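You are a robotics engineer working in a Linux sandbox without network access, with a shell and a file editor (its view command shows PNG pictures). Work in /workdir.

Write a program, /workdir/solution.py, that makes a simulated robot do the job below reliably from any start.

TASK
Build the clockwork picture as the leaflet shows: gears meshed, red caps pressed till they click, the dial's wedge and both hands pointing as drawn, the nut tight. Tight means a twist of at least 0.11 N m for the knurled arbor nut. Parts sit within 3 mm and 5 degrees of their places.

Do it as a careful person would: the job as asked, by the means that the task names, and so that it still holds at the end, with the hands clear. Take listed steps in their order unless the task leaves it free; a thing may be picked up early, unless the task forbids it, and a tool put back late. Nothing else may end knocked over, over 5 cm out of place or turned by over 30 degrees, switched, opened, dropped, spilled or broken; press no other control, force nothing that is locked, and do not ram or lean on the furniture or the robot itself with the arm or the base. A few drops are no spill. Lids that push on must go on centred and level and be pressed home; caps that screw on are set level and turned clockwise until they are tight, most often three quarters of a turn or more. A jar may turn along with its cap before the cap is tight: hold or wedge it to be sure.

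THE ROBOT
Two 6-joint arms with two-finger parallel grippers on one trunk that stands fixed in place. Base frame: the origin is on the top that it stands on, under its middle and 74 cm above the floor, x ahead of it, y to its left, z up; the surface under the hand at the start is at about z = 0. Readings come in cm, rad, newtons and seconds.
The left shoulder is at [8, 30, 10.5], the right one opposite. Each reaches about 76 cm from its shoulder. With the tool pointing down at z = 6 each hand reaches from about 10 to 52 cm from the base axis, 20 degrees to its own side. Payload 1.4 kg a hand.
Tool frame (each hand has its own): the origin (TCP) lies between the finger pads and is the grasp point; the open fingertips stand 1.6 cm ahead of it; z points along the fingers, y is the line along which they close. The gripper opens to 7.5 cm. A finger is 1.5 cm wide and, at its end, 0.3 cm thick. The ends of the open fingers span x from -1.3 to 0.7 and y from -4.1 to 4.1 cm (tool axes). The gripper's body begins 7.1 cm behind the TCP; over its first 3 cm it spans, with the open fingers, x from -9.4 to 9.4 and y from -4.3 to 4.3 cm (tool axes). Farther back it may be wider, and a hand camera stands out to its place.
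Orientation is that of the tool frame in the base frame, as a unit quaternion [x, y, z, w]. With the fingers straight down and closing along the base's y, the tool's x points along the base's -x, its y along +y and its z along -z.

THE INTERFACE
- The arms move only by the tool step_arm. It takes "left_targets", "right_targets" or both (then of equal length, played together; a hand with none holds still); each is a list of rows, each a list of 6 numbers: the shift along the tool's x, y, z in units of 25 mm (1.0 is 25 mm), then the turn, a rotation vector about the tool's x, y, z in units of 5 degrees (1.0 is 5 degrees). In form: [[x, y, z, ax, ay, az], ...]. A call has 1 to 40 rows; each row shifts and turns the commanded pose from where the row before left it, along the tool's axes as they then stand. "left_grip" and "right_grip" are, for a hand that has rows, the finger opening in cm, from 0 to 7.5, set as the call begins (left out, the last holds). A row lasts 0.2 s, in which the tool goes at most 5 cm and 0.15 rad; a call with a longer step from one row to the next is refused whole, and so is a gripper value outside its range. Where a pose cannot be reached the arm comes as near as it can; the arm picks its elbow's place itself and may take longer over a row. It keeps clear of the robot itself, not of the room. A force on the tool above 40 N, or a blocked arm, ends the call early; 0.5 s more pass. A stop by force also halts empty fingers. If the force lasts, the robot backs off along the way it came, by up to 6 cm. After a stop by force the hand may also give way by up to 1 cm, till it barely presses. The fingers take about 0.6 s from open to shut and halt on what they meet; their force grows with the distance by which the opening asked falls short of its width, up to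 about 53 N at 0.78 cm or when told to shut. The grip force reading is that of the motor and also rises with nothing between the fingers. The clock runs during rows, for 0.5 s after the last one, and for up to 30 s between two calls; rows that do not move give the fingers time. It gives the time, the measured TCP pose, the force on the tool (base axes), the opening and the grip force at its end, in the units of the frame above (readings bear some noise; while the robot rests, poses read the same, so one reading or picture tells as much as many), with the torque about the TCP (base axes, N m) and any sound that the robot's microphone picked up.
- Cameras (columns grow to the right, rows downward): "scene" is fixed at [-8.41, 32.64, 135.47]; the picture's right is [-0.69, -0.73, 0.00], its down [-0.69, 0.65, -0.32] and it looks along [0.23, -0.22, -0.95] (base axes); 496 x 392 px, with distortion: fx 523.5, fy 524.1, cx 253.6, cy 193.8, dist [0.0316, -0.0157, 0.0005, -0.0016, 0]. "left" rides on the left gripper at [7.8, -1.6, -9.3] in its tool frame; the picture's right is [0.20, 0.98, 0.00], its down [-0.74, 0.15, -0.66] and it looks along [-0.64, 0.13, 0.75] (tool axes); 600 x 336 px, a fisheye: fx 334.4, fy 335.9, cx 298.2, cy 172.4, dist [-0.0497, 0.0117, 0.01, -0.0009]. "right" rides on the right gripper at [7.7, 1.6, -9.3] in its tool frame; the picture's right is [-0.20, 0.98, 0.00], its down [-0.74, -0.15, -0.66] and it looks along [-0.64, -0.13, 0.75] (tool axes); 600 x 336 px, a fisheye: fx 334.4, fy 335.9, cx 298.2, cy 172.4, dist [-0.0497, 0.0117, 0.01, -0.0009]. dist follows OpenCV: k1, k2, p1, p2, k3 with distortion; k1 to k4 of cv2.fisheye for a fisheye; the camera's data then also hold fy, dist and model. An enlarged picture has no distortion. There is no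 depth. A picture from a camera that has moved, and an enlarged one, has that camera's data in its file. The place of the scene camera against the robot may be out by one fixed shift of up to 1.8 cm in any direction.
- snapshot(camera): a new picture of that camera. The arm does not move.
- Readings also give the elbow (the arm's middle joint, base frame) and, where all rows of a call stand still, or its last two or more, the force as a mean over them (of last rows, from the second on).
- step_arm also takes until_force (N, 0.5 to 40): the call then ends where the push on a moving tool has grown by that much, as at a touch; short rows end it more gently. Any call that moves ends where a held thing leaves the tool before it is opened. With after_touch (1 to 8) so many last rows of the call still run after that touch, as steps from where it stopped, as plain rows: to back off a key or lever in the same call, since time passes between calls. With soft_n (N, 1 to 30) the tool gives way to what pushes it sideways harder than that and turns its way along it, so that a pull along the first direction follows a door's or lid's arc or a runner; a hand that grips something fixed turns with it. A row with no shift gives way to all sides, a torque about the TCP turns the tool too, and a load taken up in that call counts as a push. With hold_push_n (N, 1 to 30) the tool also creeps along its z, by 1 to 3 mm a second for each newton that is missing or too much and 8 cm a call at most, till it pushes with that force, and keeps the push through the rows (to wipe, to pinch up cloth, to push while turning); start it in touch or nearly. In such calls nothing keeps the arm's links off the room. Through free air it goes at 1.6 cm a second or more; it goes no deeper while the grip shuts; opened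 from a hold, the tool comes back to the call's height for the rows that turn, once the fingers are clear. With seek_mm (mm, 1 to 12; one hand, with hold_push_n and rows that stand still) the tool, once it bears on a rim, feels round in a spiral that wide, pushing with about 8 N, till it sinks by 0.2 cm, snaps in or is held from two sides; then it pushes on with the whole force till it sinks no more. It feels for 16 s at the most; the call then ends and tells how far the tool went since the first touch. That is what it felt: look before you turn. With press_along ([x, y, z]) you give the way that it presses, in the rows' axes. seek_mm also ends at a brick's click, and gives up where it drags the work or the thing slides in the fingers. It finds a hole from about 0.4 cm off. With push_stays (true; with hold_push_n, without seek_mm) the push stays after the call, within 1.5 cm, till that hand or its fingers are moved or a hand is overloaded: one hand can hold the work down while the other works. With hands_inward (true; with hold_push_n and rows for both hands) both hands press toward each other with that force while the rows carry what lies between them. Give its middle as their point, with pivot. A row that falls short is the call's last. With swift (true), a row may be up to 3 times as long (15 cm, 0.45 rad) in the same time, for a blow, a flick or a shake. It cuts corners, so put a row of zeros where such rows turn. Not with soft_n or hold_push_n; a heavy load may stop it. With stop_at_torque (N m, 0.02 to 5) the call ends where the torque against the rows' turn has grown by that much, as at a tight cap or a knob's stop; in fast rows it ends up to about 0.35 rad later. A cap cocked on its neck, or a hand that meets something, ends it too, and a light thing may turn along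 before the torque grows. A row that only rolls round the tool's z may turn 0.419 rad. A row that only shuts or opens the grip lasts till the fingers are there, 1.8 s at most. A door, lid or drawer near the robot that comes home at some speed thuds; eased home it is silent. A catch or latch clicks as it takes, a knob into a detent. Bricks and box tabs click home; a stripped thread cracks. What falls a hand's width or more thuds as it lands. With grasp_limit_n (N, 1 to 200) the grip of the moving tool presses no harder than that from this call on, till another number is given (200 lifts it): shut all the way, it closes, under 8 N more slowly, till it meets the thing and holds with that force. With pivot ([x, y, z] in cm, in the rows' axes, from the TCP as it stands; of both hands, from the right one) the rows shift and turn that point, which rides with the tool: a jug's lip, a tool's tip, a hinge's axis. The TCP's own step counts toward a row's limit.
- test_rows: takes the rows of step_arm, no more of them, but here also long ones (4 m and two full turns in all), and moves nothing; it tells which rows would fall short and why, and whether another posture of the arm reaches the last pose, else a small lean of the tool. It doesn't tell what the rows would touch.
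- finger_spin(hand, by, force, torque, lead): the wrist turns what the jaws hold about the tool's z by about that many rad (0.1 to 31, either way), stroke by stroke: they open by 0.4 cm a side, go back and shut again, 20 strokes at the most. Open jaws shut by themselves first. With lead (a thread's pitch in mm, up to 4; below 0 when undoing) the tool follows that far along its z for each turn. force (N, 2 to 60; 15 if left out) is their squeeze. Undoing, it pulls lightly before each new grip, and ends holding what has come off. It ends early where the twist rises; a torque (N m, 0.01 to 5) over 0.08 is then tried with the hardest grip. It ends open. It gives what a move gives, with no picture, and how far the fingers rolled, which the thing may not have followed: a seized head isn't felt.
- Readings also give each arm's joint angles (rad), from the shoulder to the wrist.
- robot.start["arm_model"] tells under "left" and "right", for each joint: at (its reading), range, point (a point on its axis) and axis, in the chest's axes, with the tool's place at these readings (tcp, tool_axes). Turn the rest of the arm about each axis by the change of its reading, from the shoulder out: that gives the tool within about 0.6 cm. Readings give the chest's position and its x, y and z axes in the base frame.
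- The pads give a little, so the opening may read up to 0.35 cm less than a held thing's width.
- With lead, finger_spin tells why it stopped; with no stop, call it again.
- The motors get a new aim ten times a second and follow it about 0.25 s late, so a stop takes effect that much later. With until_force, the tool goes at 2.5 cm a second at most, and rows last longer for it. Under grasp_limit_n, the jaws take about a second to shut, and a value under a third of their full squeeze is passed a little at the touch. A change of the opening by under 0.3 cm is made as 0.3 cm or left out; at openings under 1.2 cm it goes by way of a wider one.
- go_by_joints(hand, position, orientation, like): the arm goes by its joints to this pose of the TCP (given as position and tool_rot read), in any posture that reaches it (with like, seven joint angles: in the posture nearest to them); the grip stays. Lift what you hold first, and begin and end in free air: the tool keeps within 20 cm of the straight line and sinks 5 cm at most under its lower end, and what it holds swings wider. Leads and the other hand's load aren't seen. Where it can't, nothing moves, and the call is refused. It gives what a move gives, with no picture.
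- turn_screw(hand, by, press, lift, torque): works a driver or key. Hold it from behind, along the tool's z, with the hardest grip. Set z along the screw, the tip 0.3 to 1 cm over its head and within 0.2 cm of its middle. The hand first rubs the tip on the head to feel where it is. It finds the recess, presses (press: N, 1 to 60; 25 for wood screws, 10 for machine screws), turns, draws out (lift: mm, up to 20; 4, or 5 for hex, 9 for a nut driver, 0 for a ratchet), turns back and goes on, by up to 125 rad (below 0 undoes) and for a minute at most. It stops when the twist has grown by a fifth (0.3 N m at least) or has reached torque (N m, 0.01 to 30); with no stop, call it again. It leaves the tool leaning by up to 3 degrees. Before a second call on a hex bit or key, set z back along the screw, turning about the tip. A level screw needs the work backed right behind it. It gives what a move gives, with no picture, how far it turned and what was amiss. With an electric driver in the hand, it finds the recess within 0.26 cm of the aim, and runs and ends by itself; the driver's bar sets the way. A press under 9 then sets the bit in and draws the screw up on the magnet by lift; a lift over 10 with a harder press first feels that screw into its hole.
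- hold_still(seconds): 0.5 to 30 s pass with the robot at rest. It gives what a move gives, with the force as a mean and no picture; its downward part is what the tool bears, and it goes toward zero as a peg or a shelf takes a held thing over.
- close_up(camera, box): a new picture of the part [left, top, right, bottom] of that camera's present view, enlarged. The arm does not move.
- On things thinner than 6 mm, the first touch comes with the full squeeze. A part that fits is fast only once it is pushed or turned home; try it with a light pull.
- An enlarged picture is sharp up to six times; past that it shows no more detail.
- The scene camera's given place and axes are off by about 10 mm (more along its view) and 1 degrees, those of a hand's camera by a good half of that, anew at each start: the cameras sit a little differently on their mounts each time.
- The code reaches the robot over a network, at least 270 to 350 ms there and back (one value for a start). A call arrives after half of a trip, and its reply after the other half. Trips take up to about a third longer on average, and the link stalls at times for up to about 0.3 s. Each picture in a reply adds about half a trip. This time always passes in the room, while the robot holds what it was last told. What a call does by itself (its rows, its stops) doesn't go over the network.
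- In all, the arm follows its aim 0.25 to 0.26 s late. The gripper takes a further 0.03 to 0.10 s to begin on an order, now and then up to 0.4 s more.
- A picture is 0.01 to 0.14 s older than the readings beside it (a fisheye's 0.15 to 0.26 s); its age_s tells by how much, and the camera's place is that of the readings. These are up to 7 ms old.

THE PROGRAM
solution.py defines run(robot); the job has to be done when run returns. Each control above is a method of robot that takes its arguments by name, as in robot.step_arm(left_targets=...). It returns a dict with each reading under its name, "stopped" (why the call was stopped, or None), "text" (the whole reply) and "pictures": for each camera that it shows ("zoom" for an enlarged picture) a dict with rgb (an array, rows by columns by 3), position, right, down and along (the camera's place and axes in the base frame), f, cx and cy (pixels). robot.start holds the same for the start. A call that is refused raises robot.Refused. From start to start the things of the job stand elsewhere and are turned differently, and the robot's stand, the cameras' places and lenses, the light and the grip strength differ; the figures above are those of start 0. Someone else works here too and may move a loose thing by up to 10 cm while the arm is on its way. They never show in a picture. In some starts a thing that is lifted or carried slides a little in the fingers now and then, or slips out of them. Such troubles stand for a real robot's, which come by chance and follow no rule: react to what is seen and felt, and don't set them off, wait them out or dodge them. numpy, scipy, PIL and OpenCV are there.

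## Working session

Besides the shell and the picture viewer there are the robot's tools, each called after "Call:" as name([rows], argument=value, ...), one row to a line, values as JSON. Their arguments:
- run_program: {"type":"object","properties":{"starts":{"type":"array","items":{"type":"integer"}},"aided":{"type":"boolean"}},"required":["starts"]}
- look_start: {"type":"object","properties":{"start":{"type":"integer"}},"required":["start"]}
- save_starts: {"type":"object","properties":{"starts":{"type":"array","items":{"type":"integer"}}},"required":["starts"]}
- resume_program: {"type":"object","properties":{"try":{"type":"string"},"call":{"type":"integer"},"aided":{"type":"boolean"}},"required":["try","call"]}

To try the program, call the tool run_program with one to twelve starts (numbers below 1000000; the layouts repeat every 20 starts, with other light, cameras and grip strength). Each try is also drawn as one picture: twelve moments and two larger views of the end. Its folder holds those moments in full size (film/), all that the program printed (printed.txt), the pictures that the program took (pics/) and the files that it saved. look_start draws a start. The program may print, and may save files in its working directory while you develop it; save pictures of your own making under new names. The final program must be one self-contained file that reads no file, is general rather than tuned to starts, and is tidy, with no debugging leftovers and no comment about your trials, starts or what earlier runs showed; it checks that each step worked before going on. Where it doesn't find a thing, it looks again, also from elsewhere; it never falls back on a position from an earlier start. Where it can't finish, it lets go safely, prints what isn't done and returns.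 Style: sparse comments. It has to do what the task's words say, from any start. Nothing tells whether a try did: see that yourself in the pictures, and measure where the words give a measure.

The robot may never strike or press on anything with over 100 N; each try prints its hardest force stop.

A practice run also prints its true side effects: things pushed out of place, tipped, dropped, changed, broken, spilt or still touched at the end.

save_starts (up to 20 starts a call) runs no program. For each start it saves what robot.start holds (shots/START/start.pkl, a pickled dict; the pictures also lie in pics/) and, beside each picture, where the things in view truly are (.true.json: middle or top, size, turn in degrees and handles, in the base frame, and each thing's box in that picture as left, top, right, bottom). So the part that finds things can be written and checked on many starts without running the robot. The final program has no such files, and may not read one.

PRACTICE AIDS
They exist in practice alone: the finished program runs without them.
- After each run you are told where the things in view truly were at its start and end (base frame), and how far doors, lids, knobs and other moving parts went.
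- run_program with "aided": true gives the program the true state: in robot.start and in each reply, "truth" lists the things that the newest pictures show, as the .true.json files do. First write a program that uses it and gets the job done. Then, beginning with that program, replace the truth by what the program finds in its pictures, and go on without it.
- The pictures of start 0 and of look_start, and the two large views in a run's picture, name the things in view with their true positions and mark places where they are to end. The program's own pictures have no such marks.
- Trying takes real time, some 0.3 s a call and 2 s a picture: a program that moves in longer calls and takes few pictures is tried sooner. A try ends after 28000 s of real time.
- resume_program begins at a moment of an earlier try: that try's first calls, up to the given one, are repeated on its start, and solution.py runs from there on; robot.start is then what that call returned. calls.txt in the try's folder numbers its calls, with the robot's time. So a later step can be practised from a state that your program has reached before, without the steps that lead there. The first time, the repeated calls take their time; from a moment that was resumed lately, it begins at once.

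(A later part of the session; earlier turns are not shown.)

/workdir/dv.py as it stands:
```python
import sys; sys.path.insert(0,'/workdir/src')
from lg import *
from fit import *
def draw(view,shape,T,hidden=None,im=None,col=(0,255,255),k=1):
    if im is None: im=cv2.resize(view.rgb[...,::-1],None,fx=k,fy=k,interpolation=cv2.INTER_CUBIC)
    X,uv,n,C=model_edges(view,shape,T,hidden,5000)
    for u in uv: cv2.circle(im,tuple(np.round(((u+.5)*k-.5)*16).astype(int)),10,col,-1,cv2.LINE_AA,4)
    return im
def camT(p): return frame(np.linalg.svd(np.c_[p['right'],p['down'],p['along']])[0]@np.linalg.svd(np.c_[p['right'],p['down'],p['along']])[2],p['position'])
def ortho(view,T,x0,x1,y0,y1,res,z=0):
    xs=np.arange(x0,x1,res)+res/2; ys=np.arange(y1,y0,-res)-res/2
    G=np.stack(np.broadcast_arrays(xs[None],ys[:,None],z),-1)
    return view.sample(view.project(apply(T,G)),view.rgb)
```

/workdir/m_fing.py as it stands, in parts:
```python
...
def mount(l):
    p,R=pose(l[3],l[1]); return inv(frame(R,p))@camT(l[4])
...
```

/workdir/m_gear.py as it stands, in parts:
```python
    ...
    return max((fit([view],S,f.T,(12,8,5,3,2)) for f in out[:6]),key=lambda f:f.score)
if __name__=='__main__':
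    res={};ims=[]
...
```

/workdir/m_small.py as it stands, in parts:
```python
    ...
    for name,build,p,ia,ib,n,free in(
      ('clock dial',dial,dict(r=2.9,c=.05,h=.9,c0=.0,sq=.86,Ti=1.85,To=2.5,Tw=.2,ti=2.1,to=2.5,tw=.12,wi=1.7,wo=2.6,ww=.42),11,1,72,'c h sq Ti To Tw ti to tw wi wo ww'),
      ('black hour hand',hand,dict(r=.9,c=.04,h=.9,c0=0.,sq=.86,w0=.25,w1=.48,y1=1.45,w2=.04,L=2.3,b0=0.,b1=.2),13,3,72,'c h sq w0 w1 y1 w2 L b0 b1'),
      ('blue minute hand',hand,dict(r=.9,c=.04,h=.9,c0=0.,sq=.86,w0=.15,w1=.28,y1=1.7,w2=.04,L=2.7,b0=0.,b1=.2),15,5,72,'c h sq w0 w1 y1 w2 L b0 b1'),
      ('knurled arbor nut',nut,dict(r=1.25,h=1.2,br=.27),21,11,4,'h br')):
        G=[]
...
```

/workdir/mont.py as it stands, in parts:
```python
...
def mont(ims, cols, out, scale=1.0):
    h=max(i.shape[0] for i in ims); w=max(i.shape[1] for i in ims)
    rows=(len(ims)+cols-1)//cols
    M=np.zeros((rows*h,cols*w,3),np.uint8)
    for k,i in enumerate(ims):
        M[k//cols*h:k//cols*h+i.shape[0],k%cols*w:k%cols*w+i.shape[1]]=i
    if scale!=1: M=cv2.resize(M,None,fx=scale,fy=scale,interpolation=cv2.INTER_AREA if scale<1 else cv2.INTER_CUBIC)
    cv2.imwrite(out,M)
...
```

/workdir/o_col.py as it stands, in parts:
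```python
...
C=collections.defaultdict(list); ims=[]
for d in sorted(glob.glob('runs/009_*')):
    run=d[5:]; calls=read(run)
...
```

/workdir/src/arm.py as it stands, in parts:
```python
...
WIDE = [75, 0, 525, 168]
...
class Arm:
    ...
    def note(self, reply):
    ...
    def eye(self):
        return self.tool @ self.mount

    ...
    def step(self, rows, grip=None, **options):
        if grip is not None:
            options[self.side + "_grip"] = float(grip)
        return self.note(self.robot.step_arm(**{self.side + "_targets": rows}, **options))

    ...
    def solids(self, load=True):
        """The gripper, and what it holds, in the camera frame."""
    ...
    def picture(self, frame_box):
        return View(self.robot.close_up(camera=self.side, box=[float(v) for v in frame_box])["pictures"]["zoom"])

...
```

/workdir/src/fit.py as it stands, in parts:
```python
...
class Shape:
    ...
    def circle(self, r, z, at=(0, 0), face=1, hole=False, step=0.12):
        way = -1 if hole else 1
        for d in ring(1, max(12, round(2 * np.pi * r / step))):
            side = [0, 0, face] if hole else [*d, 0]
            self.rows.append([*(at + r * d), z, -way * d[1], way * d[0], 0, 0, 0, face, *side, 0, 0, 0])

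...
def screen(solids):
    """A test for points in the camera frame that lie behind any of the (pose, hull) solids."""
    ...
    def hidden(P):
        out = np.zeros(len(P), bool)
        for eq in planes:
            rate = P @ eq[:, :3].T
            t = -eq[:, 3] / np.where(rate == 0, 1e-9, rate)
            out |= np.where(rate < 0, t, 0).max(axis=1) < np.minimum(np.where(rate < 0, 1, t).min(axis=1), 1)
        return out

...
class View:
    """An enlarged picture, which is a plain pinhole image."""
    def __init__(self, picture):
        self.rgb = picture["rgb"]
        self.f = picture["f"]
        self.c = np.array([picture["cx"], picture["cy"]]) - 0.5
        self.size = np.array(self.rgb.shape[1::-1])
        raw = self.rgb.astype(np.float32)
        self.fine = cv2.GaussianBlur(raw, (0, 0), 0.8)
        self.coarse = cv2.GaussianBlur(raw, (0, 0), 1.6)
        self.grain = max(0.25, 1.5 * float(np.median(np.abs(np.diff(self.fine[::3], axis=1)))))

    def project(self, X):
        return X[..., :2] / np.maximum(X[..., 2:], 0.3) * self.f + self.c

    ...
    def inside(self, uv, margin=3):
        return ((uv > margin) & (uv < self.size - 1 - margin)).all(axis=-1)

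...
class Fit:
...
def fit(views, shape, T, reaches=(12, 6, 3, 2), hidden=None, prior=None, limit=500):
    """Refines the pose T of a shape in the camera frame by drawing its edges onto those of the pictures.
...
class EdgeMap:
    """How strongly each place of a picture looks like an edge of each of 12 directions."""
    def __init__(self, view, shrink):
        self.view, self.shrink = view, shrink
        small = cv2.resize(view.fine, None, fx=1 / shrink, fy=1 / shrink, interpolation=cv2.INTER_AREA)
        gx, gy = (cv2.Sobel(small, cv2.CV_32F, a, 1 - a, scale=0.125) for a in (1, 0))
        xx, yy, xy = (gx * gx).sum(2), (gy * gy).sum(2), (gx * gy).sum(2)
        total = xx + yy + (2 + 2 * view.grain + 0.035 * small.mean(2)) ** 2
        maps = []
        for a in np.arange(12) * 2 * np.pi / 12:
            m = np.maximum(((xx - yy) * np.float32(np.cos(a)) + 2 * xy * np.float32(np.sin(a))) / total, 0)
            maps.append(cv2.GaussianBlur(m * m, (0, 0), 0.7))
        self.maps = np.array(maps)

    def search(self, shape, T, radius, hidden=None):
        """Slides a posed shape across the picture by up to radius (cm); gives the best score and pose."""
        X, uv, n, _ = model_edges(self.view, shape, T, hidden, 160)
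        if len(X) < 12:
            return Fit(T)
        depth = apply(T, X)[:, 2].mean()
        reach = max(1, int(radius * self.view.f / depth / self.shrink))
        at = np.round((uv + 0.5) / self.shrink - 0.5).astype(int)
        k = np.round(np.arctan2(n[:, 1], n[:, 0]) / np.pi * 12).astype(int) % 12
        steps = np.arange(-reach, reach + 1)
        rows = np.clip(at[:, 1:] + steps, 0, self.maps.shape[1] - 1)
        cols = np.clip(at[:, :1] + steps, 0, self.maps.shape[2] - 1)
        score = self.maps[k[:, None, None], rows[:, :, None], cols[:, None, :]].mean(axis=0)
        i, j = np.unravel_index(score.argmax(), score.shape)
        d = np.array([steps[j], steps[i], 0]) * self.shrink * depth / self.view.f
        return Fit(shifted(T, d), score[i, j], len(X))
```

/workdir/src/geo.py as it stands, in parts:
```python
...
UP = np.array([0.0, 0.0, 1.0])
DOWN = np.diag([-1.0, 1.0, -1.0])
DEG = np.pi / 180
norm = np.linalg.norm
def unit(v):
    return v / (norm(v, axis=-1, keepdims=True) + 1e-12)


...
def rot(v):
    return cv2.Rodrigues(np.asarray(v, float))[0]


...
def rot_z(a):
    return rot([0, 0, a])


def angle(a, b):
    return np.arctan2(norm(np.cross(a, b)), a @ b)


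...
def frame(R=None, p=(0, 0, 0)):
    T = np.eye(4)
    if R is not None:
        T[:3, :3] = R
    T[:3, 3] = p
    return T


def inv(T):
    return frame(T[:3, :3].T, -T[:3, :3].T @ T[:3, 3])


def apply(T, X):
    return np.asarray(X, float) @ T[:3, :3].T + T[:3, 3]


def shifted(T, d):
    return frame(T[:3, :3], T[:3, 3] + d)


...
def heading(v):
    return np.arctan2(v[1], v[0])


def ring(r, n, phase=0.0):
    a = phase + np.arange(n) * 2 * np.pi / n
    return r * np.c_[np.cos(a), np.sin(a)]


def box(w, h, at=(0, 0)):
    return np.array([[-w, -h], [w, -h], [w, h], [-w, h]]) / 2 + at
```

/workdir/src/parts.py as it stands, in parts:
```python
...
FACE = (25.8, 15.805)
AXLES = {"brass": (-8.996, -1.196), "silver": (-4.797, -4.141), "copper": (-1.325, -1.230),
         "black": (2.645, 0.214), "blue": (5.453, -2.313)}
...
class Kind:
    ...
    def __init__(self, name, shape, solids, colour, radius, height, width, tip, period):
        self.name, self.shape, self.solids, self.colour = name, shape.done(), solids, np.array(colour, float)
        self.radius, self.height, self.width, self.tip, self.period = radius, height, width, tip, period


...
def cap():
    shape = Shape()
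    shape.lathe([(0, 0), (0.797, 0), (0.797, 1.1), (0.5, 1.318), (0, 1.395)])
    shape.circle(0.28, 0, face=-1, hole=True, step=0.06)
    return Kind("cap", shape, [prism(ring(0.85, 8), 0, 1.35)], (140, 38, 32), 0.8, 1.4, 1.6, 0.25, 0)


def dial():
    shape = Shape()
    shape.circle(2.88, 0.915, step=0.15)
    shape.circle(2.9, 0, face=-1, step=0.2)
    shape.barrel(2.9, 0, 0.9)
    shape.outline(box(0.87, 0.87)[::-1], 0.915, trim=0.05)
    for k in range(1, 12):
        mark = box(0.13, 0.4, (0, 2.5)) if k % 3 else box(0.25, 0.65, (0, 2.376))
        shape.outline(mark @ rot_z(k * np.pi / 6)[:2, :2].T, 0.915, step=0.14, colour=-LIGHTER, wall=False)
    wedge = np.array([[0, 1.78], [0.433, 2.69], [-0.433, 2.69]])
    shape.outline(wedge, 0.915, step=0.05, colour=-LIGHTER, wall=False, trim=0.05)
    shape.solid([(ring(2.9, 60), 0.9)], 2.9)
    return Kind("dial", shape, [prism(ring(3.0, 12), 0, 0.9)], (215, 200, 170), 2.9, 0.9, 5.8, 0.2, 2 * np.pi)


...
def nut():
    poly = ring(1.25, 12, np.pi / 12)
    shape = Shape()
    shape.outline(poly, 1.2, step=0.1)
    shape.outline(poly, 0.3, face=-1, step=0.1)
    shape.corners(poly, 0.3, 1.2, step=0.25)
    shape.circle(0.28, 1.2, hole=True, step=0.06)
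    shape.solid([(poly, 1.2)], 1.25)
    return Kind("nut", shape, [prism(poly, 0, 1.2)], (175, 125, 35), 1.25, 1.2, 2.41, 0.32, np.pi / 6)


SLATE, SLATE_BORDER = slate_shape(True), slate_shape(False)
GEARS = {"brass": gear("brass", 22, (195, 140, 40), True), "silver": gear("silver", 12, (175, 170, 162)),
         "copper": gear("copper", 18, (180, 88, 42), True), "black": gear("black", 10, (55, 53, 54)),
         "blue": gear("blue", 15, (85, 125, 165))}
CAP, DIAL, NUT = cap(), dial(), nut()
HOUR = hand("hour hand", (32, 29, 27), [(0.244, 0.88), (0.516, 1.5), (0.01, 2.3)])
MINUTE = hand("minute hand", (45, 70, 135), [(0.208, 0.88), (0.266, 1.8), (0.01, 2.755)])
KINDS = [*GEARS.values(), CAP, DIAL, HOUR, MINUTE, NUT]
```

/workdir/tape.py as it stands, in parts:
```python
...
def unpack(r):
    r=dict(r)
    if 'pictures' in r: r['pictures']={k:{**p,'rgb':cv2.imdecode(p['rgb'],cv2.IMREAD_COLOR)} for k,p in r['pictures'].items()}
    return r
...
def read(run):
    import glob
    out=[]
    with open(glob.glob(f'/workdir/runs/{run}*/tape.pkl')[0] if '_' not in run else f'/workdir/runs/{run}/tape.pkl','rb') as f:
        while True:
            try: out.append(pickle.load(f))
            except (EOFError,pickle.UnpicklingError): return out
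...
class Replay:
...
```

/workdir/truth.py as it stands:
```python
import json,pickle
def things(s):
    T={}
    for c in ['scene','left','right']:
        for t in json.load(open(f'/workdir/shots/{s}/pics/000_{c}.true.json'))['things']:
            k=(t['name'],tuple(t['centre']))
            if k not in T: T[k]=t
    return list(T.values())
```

View /workdir/v/a.png

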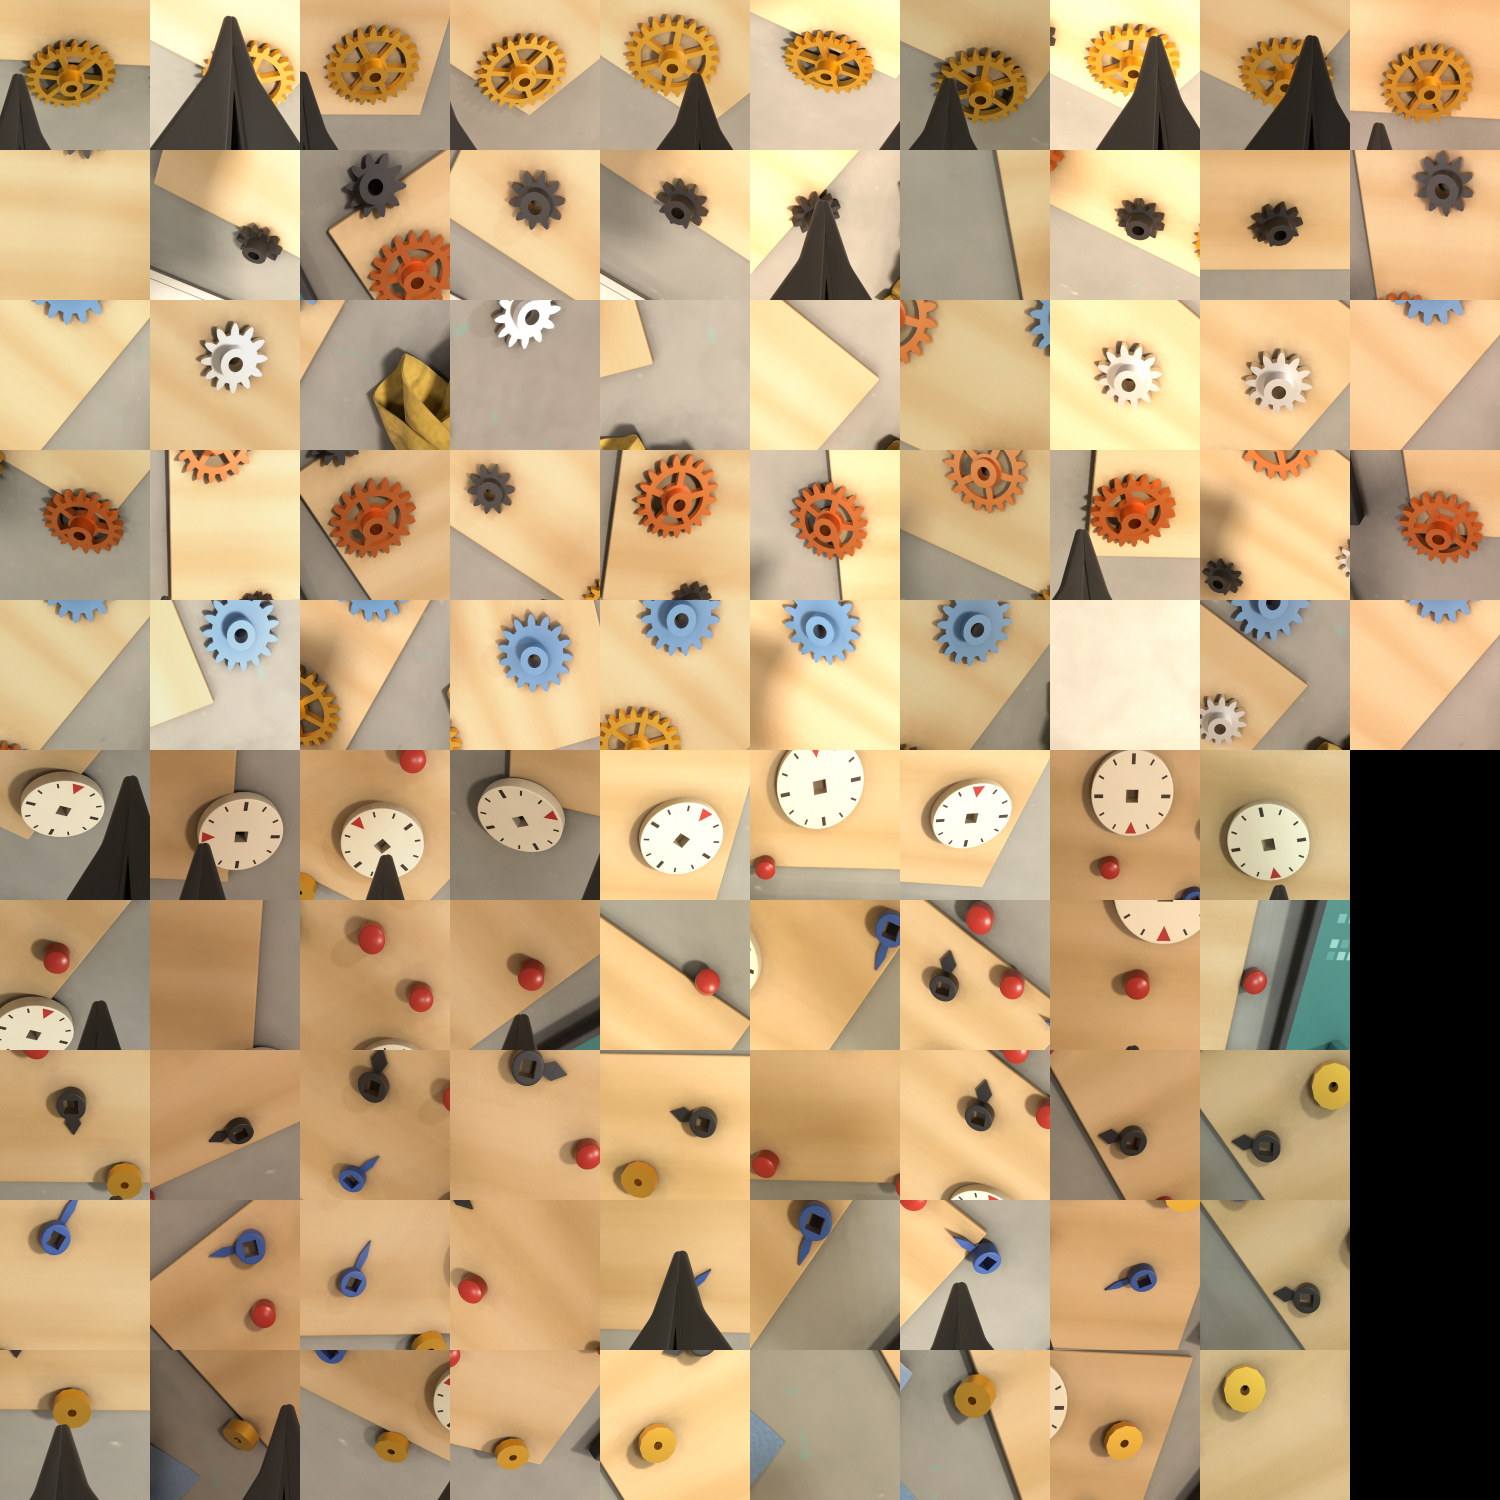

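```bash
cd /workdir && cat > src/search.py <<'EOF'
from arm import *

CELL = 0.125


def ramp(x, low, high):
    return np.clip((x - low) / (high - low), 0, 1)


def disc(radius):
    n = int(radius / CELL)
    return (np.hypot(*np.mgrid[-n:n + 1, -n:n + 1]) <= radius / CELL).astype(np.float32)


class Overview:
    """A wide picture laid flat on the table, with maps of the colours that mark the parts."""

    def __init__(self, arm, height=1.2):
        self.view, self.eye = arm.picture(WIDE), arm.eye
        middle, steps = self.eye[:2, 3] + 14 * unit(self.eye[:2, 2]), np.arange(-30, 30, CELL)
        self.grid = np.stack(np.broadcast_arrays(middle[0] + steps[None], middle[1] + steps[:, None], height), -1)
        P = apply(inv(self.eye), self.grid)
        uv = self.view.project(P)
        covered = screen(arm.solids())(P[2::4, 2::4].reshape(-1, 3)).reshape(len(steps) // 4, -1)
        covered = cv2.resize(cv2.dilate(covered.astype(np.uint8), np.ones((3, 3), np.uint8)), P.shape[1::-1]) > 0
        self.seen = self.view.inside(uv) & (P[..., 2] > 5) & ~covered
        rgb = self.view.sample(uv) + 4
        sample = rgb[self.seen][::11]
        warmth = np.log(sample[:, 0] / sample[:, 2])
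        grey = (warmth > -0.1) & (sample[:, 1] > 0.6 * np.median(sample[:, 1]))
        grey &= warmth <= np.quantile(warmth[grey], 0.3)
        white = np.median(sample[grey] / sample[grey][:, 1:2], axis=0)
        r, g, b = np.moveaxis(rgb / white ** 0.8, -1, 0)
        small = cv2.resize(np.clip(rgb.max(-1), 0, 255).astype(np.uint8), None, fx=0.25, fy=0.25)
        level = rgb.max(-1) / (cv2.resize(cv2.medianBlur(small, 17), P.shape[1::-1]) + 1.0)
        redness, yellowness = (r - g) / (r + g), (g - b) / (g + b)
        cue = {"red": ramp(redness, 0.25, 0.4) * ramp(-yellowness, -0.3, -0.18),
               "copper": ramp(redness, 0.13, 0.22) * ramp(yellowness, 0.08, 0.18),
               "yellow": ramp(yellowness, 0.27, 0.42) * ramp(-redness, -0.27, -0.2),
               "blue": ramp((b - r) / (b + r), 0.05, 0.2) * ramp((b - g) / (b + g), 0.0, 0.05),
               "green": ramp(-redness, 0.06, 0.14) * ramp(yellowness, -0.06, -0.02)}
        plain = 1 - np.max(list(cue.values()), axis=0)
        cue["dark"] = ramp(-level, -0.68, -0.5) * plain
        gx, gy = (cv2.Sobel(rgb, cv2.CV_32F, a, 1 - a, scale=0.125) for a in (1, 0))
        tensor = np.dstack([(gx * gx).sum(2), (gy * gy).sum(2), (gx * gy).sum(2)])
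        tensor /= tensor[..., :1] + tensor[..., 1:2] + (3 + 0.06 * rgb.mean(2, keepdims=True)) ** 2
        xx, yy, xy = np.moveaxis(cv2.GaussianBlur(tensor * self.seen[..., None], (0, 0), 0.6 / CELL), -1, 0)
        self.busy = (xx + yy) / 2 - np.hypot((xx - yy) / 2, xy)
        cue["pale"] = ramp(self.busy, 0.015, 0.05) * ramp(level, 0.55, 0.7) * plain * ramp(-yellowness, -0.16, -0.08)
        self.cue = {name: (m * self.seen).astype(np.float32) for name, m in cue.items()}

    def spots(self, kind):
        """Places that stand out from their surroundings as this kind of part would, the best first."""
        radius = kind.radius if kind.radius > 1.5 and kind.period < np.pi or kind is DIAL else kind.width / 2
        inner, outer = disc(radius), disc(1.4 * radius + 1.3)
        pad = (len(outer) - len(inner)) // 2
        near = disc(1.15 * radius + 0.5)
        outer -= np.pad(near, (len(outer) - len(near)) // 2)
        score = cv2.filter2D(self.cue[kind.colour], -1, np.pad(inner, pad) / inner.sum() - 1.5 * outer / outer.sum())
        peaks = np.argwhere((score > 0.12) & (score >= cv2.dilate(score, np.ones((13, 13), np.uint8))) & self.seen)
        out = []
        for i, j in sorted(peaks, key=lambda ij: -score[tuple(ij)]):
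            if all(norm(self.grid[i, j] - p) > 2 * radius for _, p in out):
                out.append((score[i, j], self.grid[i, j]))
        return out
EOF
python - <<'EOF'
import re
s=open('/workdir/src/parts.py').read()
for a,b in (("(140, 38, 32)",'"red"'),("(215, 200, 170)",'"pale"'),("(175, 125, 35)",'"yellow"'),("(195, 140, 40)",'"yellow"'),("(175, 170, 162)",'"pale"'),("(180, 88, 42)",'"copper"'),("(55, 53, 54)",'"dark"'),("(85, 125, 165)",'"blue"'),("(32, 29, 27)",'"dark"'),("(45, 70, 135)",'"blue"'),("np.array(colour, float)","colour")): s=s.replace(a,b)
open('/workdir/src/parts.py','w').write(s)
EOF
cat > o_cue.py <<'EOF'
from tape import *
from dv import *
from search import *
import glob,re,collections
from truth import things
NAME={'brass gear':'brass gear wheel','silver gear':'silver gear wheel','copper gear':'copper gear wheel','black gear':'black gear wheel','blue gear':'blue gear wheel','cap':'red axle cap','dial':'clock dial','hour hand':'black hour hand','minute hand':'blue minute hand','nut':'knurled arbor nut'}
def wides(run):
    R=Replay(run); A={h:Arm(R,h) for h in('left','right')}
    fix={h:np.array(eval(re.sub(r'(\d\.?) +',r'\1,',l.split(None,2)[2]))) for h,l in zip(A,[l for l in open(f'/workdir/runs/{run}/log.txt') if l.startswith('fingers')])}
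    for h in fix: A[h].mount[:3,3]+=fix[h]
    for n,(name,kw,r) in enumerate(R.calls):
        if name=='step_arm':
            for a in A.values(): a.note(r)
        if name=='close_up' and kw['box']==[float(v) for v in WIDE]:
            R.n=n-1; yield A[kw['camera']],n,R
if __name__=='__main__':
  pos=collections.defaultdict(list); neg=collections.defaultdict(list); t0=time.time()
  for d in sorted(glob.glob('runs/009_*')):
    run=d[5:]; T=[t for t in things(int(run[-3:])%20)]
    sl=[t for t in T if 'slate' in t['name']][0]; S=inv(frame(rot_z(sl['yaw']*DEG),sl['centre']))
    for a,n,R in wides(run):
        O=Overview(a); T=[t for t in R.truth if t['name'] in NAME.values()]
        for k in KINDS:
            if ('gear' in k.name)!=(a.side=='left'): continue
            sp=[(s,p) for s,p in O.spots(k) if norm(p-O.eye[:3,3])<42 and (np.abs(apply(S,p)[:2])>[14.5,9.5]).any()]
            for t in T:
                if t['name']==NAME[k.name]:
                    c=np.array(t['centre']); dd=norm(O.grid-c,axis=2)<k.radius+2
                    if dd.sum()>.9*np.pi*((k.radius+2)/CELL)**2 and O.seen[dd].mean()>.97 and norm(c-O.eye[:3,3])<38: pos[k.name].append((round(float(max([s for s,p in sp if norm((p-c)[:2])<3.2]+[0])),2),run[-3:],n))
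            for s,p in sp:
                near=min(T,key=lambda t:norm((p-t['centre'])[:2])); dist=norm((p-near['centre'])[:2])
                if not any(t['name']==NAME[k.name] and norm((p-t['centre'])[:2])<3.5 for t in T): neg[k.name].append((round(float(s),2),near['name'][:8] if dist<3.5 else '',run[-3:],n))
  print(time.time()-t0)
  for k in KINDS:
    p=sorted(pos[k.name]); q=sorted(neg[k.name])[::-1]
    print(k.name,len(p),'med',p[len(p)//2][0],p[:4],'\n    neg',len(q),[sum(x[0]>t for x in q) for t in(.2,.3,.4,.5)],[x[:2] for x in q[:6]])
EOF
python o_cue.py
```

```text
21.22871422767639
brass gear 9 med 0.58 [(0.44, '101', 6), (0.53, '103', 8), (0.53, '116', 11), (0.57, '103', 13)] 
    neg 36 [20, 2, 1, 0] [(0.42, ''), (0.38, ''), (0.3, ''), (0.3, ''), (0.27, ''), (0.26, '')]
silver gear 15 med 0.57 [(0.46, '104', 9), (0.46, '106', 6), (0.49, '105', 6), (0.49, '106', 9)] 
    neg 458 [280, 97, 33, 10] [(0.71, ''), (0.64, 'red axle'), (0.62, 'clock di'), (0.58, ''), (0.56, ''), (0.55, '')]
copper gear 19 med 0.73 [(0.0, '101', 6), (0.0, '103', 8), (0.22, '101', 9), (0.3, '103', 6)] 
    neg 34 [22, 13, 1, 1] [(0.52, 'brass ge'), (0.4, 'brass ge'), (0.36, 'brass ge'), (0.35, 'brass ge'), (0.34, 'brass ge'), (0.33, 'brass ge')]
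black gear 19 med 0.84 [(0.77, '100', 6), (0.77, '103', 8), (0.79, '116', 6), (0.8, '104', 9)] 
    neg 133 [62, 33, 29, 16] [(0.73, ''), (0.73, ''), (0.71, ''), (0.7, ''), (0.7, ''), (0.66, '')]
blue gear 21 med 0.74 [(0.17, '101', 9), (0.55, '110', 9), (0.61, '101', 14), (0.68, '103', 8)] 
    neg 4 [0, 0, 0, 0] [(0.2, 'blue min'), (0.2, ''), (0.14, ''), (0.13, '')]
cap 78 med 0.84 [(0.0, '104', 20), (0.62, '102', 22), (0.73, '105', 23), (0.76, '103', 20)] 
    neg 15 [11, 11, 11, 9] [(0.95, ''), (0.89, ''), (0.85, ''), (0.79, ''), (0.78, ''), (0.64, '')]
dial 14 med 0.89 [(0.0, '105', 20), (0.72, '104', 32), (0.74, '101', 25), (0.81, '104', 25)] 
    neg 248 [174, 68, 22, 4] [(0.6, ''), (0.54, 'red axle'), (0.53, 'red axle'), (0.51, 'red axle'), (0.5, 'red axle'), (0.5, 'red axle')]
hour hand 17 med 0.97 [(0.0, '104', 20), (0.92, '116', 35), (0.94, '113', 29), (0.95, '101', 32)] 
    neg 356 [207, 123, 70, 36] [(0.98, ''), (0.88, ''), (0.75, ''), (0.75, ''), (0.73, ''), (0.72, '')]
minute hand 14 med 0.8 [(0.0, '104', 20), (0.72, '106', 25), (0.74, '116', 28), (0.76, '102', 35)] 
    neg 215 [135, 78, 15, 7] [(0.77, ''), (0.71, ''), (0.67, ''), (0.65, ''), (0.63, ''), (0.59, '')]
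nut 15 med 0.93 [(0.73, '116', 28), (0.8, '113', 22), (0.81, '110', 26), (0.9, '102', 35)] 
    neg 1 [1, 1, 1, 0] [(0.49, '')]
```

```bash
cd /workdir && cat > o_cue2.py <<'EOF'
from o_cue import *
ims=[];im2=[]
for run,N in(('101',6),('103',8),('101',9),('104',20)):
    for a,n,R in wides('009_start'+run):
        if n==N:
            O=Overview(a); im=O.view.sample(O.view.project(apply(inv(O.eye),O.grid)))[...,::-1]*O.seen[...,None]
            c=O.cue; m=sum(c[k][...,None]*np.array(v) for k,v in dict(red=(0,0,255),copper=(0,110,220),yellow=(0,255,255),blue=(255,100,0),green=(0,200,0),dark=(200,0,200),pale=(255,255,255)).items())
            for t in R.truth:
                ij=((np.array(t['centre'][:2])-O.grid[0,0,:2])/CELL).astype(int); cv2.circle(im,tuple(ij.tolist()),2,(0,255,0),-1)
            ims.append(np.clip(im,0,255).astype(np.uint8)); im2.append(np.clip(m,0,255).astype(np.uint8))
mont(ims+im2,4,'v/a.png',.75)
EOF
python o_cue2.py
```

```text
(no output)
```

View /workdir/v/a.png

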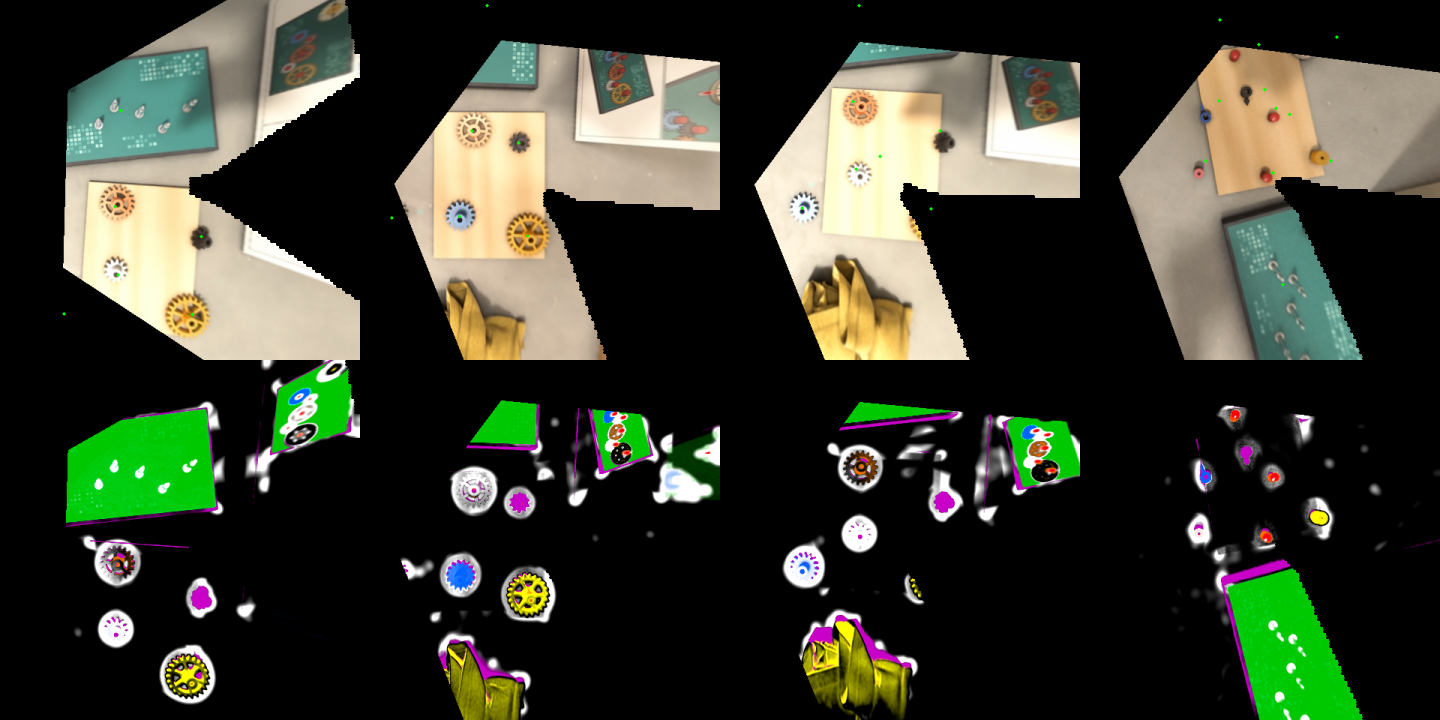

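```bash
cd /workdir && python - <<'EOF'
s=open('src/fit.py').read()
old=s[s.index("        at = np.round((uv + 0.5)"):]
new='''        if reach not in self.windows:
            padded = np.pad(self.maps, ((0, 0), (reach, reach + 1), (reach, reach + 1)))
            self.windows[reach] = np.lib.stride_tricks.sliding_window_view(padded, (2 * reach + 1,) * 2, (1, 2))
        at = np.round((uv + 0.5) / self.shrink - 0.5).astype(int)
        k = np.round(np.arctan2(n[:, 1], n[:, 0]) / np.pi * 12).astype(int) % 12
        score = self.windows[reach][k, at[:, 1], at[:, 0]].mean(axis=0)
        i, j = np.unravel_index(score.argmax(), score.shape)
        d = np.array([j - reach, i - reach, 0]) * self.shrink * depth / self.view.f
        return Fit(shifted(T, d), score[i, j], len(X))
'''
s=s.replace(old,new).replace("        self.maps = np.array(maps)\n","        self.maps, self.windows = np.array(maps), {}\n")
s=s.replace("""        depth = apply(T, X)[:, 2].mean()
        reach = max(1, int(radius * self.view.f / depth / self.shrink))
""","""        depth = apply(T, X)[:, 2].mean()
        reach = 4 * int(np.ceil(radius * self.view.f / depth / self.shrink / 4))
""")
s=s.replace("""        self.grain = max(""","""        self.maps = {}
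        self.grain = max(""")
s=s.replace("""    def project(self, X):""","""    def edge_map(self, depth, cell=0.07):
        shrink = max(1, round(cell * self.f / depth))
        if shrink not in self.maps:
            self.maps[shrink] = EdgeMap(self, shrink)
        return self.maps[shrink]

    def project(self, X):""")
open('src/fit.py','w').write(s)
s=open('src/search.py').read()
s=s.replace("""        self.view, self.eye = arm.picture(WIDE), arm.eye
""","""        self.view, self.eye, self.hidden = arm.picture(WIDE), arm.eye, screen(arm.solids())
""").replace("screen(arm.solids())(P[","self.hidden(P[")
s+='''
    def slate(self):
        """The best fit of the slate, in the camera frame."""
        vote = cv2.resize(1.7 * self.cue["green"] - 0.7 * self.seen.astype(np.float32), None, fx=0.25, fy=0.25,
                          interpolation=cv2.INTER_AREA)
        guesses = []
        for yaw in np.arange(0, np.pi, 6 * DEG):
            stencil = np.zeros((71, 71), np.float32)
            corners = box(*FACE) @ rot_z(yaw)[:2, :2].T / (4 * CELL) + 35
            cv2.fillPoly(stencil, [np.round(corners * 16).astype(np.int32)], 1, shift=4)
            score = cv2.filter2D(vote, -1, stencil / stencil.sum(), borderType=cv2.BORDER_CONSTANT)
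            i, j = np.unravel_index(score.argmax(), score.shape)
            guesses.append((score[i, j], frame(rot_z(yaw), [*self.grid[4 * i + 2, 4 * j + 2, :2], SLATE_TOP])))
        best = Fit(np.eye(4))
        for score, guess in sorted(guesses, key=lambda g: -g[0])[:6]:
            if score > 0.25 and best.score < 0.6:
                T = inv(self.eye) @ guess
                prior = T, np.diag([1, 1, 1, 300, 300, 300])
                T = fit([self.view], SLATE_BORDER, T, (40, 30, 16, 8, 4), self.hidden, prior).T
                for turn in (0, np.pi):
                    found = fit([self.view], SLATE, T @ frame(rot_z(turn)), (4, 3, 2), self.hidden, limit=900)
                    best = max(best, found, key=lambda f: f.score)
        return best


def postures(kind):
    """The ways that a part may lie, as groups of rotations, the likeliest group first."""
    def leaning(tilt, n):
        return [rot([*axis, 0]) for axis in ring(tilt * DEG, n)]

    if kind is CAP:
        return [[np.eye(3), DOWN] + leaning(22, 6) + leaning(90, 16) + leaning(150, 8)]
    step = 15 * DEG if kind.period > np.pi and kind is not DIAL else min(0.26 / kind.radius, kind.period / 3)
    yaws = [rot_z(a) for a in np.arange(0, kind.period, step)]
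    tilts = [leaning(9, 6), leaning(17, 10)] if kind.width > 3 or kind.height > 1.5 else [leaning(17, 6), leaning(32, 10)]
    return [[tilt @ yaw for tilt in group for yaw in yaws] for group in [[np.eye(3)]] + tilts]


def refine(view, kind, seeds, hidden, keep, prior=None):
    pixel = view.f / seeds[0].T[2, 3]
    reaches = np.maximum(pixel * np.array([0.16, 0.1, 0.06, 0.04, 0.025]), [4, 3, 3, 2, 2])
    seeds = sorted(seeds, key=lambda f: -f.score)[:keep]
    return max((fit([view], kind.shape, seed.T, reaches, hidden, prior) for seed in seeds), key=lambda f: f.score)


def locate(view, kind, eye, middle, radius, hidden, sure=0.62):
    """The best fit, in the camera frame, of a part that lies anyhow near the given point."""
    P = apply(inv(eye), middle)
    edges, best = view.edge_map(P[2]), Fit(frame(p=P))
    depths = (-0.9, 0, 0.9) if kind.name.endswith("gear") else (0,)
    for group in postures(kind):
        seeds = [edges.search(kind.shape, frame(R, P + d * unit(P) - R[:, 2] * kind.height / 2), radius, hidden)
                 for R in eye[:3, :3].T @ np.array(group) for d in depths]
        found = refine(view, kind, seeds, hidden, 6 if kind is CAP else 4)
        if abs((eye @ found.T)[2, 3] - middle[2]) < 3:
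            best = max(best, found, key=lambda f: f.score)
        if best.score > sure:
            break
    return best
'''
open('src/search.py','w').write(s)
EOF
cat > o_loc.py <<'EOF'
from o_cue import *
KN={v:[k for k in KINDS if k.name==n][0] for n,v in NAME.items()}
def zooms(run):
    R=Replay(run); A={h:Arm(R,h) for h in('left','right')}
    log=open(f'/workdir/runs/{run}/log.txt').read().splitlines()
    for h,l in zip(A,[l for l in log if l.startswith('fingers')]): A[h].mount[:3,3]+=np.array(l.split('[')[1][:-1].split(),float)
    Z={int(l.split()[1]):l.split(None,2)[2] for l in log if l.startswith('ZOOM')}
    for n,(name,kw,r) in enumerate(R.calls):
        if name=='step_arm':
            for a in A.values(): a.note(r)
        if n in Z:
            nm=Z[n].split(' [')[0]; c=np.array(eval('['+Z[n].split('[')[1].split(']')[0]+']'))
            if nm in KN: yield A[kw['camera']],n,View(unpack(r)['pictures']['zoom']),KN[nm],c,float(Z[n].split()[-1])
if __name__=='__main__':
  if sys.argv[1]=='slate':
    for d in sorted(glob.glob('runs/009_*')):
        out=[]
        for a,n,R in wides(d[5:]):
            t=time.time(); O=Overview(a); F=O.slate(); W=O.eye@F.T
            if F.score>0: out.append(f'{n}:{F.score:.2f}/{F.count:.0f} {W[:3,3].round(0)} {heading(W[:3,0])/DEG:.0f} {angle(W[:3,2],UP)/DEG:.1f} {time.time()-t:.1f}s')
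        print(d[-3:],' | '.join(out))
  else:
    res=collections.defaultdict(list); T=collections.Counter()
    for d in sorted(glob.glob('runs/009_*')):
        for a,n,v,k,c,tilt in zooms(d[5:]):
            hid=screen(a.solids()); P=apply(inv(a.eye),c+ring(k.radius+1,8)@np.eye(2,3))
            if not v.inside(v.project(P)).all() or hid(P).any(): continue
            t=time.time(); F=locate(v,k,a.eye,c,2.5,hid); T[k.name]+=time.time()-t; W=a.eye@F.T; e=norm(apply(W,[0,0,k.height/2])-c); dt=angle(W[:3,2],UP)/DEG-tilt
            res[k.name].append(f'{F.score:.2f}'+(f'({d[-3:]}/{n} e{e:.1f} t{tilt:.0f}{dt:+.0f})' if e>2.6 or abs(dt)>7.5 or F.score<.5 else ''))
    for k,v in res.items(): print(k,round(T[k]/len(v),2),'s',' '.join(sorted(v)))
EOF
(python o_loc.py slate > /tmp/o1 2>&1 & python o_loc.py parts > /tmp/o2 2>&1; wait); cat /tmp/o1 /tmp/o2
```

```text
100 4:0.71/642 [29.  1.  2.] -88 0.9 0.4s | 6:0.85/390 [28.  0.  1.] -88 1.3 0.3s
101 4:0.75/679 [26. 13.  2.] 174 2.8 0.3s | 6:0.84/753 [28. 14.  2.] 174 2.3 0.3s | 20:0.70/630 [25. 13.  1.] 172 3.8 0.3s
102 4:0.76/592 [32. -0.  2.] 170 1.3 0.3s | 20:0.79/715 [30.  1.  2.] 171 3.3 0.3s | 22:0.87/473 [31.  0.  3.] 171 2.6 0.3s
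103 4:0.84/754 [24. 14.  2.] -88 1.1 0.3s | 6:0.86/719 [24. 14.  2.] -88 0.5 0.3s | 20:0.67/603 [23. 15.  2.] -84 1.1 0.3s
104 4:0.79/709 [29. 11.  2.] -100 2.5 0.3s | 6:0.82/665 [28. 11.  2.] -100 2.8 0.3s | 20:0.66/592 [31. 11.  3.] -104 4.4 0.3s
105 4:0.75/675 [26.  1.  2.] -172 3.0 0.3s | 20:0.76/656 [26.  3.  3.] -170 4.1 0.2s | 23:0.69/287 [27.  2.  2.] -168 3.6 0.2s
106 4:0.79/708 [22.  4.  2.] 3 3.2 0.2s | 6:0.83/197 [23.  5.  1.] 3 3.0 0.2s | 20:0.73/655 [21.  4.  2.] 3 2.7 0.2s
110 4:0.74/670 [31. 14.  1.] 9 2.8 0.2s | 6:0.74/667 [31. 13.  2.] 9 3.0 0.2s | 20:0.73/507 [31. 12.  1.] 5 2.6 0.3s
113 4:0.79/595 [33.  2.  2.] -14 0.4 0.3s | 6:0.85/451 [33.  2.  1.] -14 1.0 0.3s | 20:0.73/608 [32.  2.  2.] -16 1.5 0.3s | 22:0.76/474 [32.  2.  2.] -16 1.3 0.3s
116 4:0.67/604 [29. -0.  2.] -92 0.7 0.3s | 6:0.78/364 [29.  0.  1.] -91 1.3 0.3s | 20:0.68/614 [30.  2.  3.] -88 3.4 0.3s | 22:0.79/502 [30. -0.  1.] -88 3.2 0.3s
copper gear 0.17 s 0.78 0.78 0.81 0.83
black gear 0.18 s 0.77 0.79 0.79 0.80 0.81
cap 0.15 s 0.42(105/32 e2.6 t90-82) 0.63 0.63(105/21 e3.0 t30-7) 0.75 0.75 0.76 0.76 0.77 0.77 0.77 0.78 0.78 0.79 0.79 0.80 0.80 0.81 0.81 0.81 0.81 0.82 0.82 0.89
hour hand 0.13 s 0.71 0.72 0.73 0.76 0.82
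brass gear 0.19 s 0.84 0.88
nut 0.08 s 0.81 0.85 0.88 0.88 0.88
minute hand 0.14 s 0.85 0.86
dial 0.26 s 0.80 0.83 0.83 0.85
silver gear 0.12 s 0.77 0.81
```

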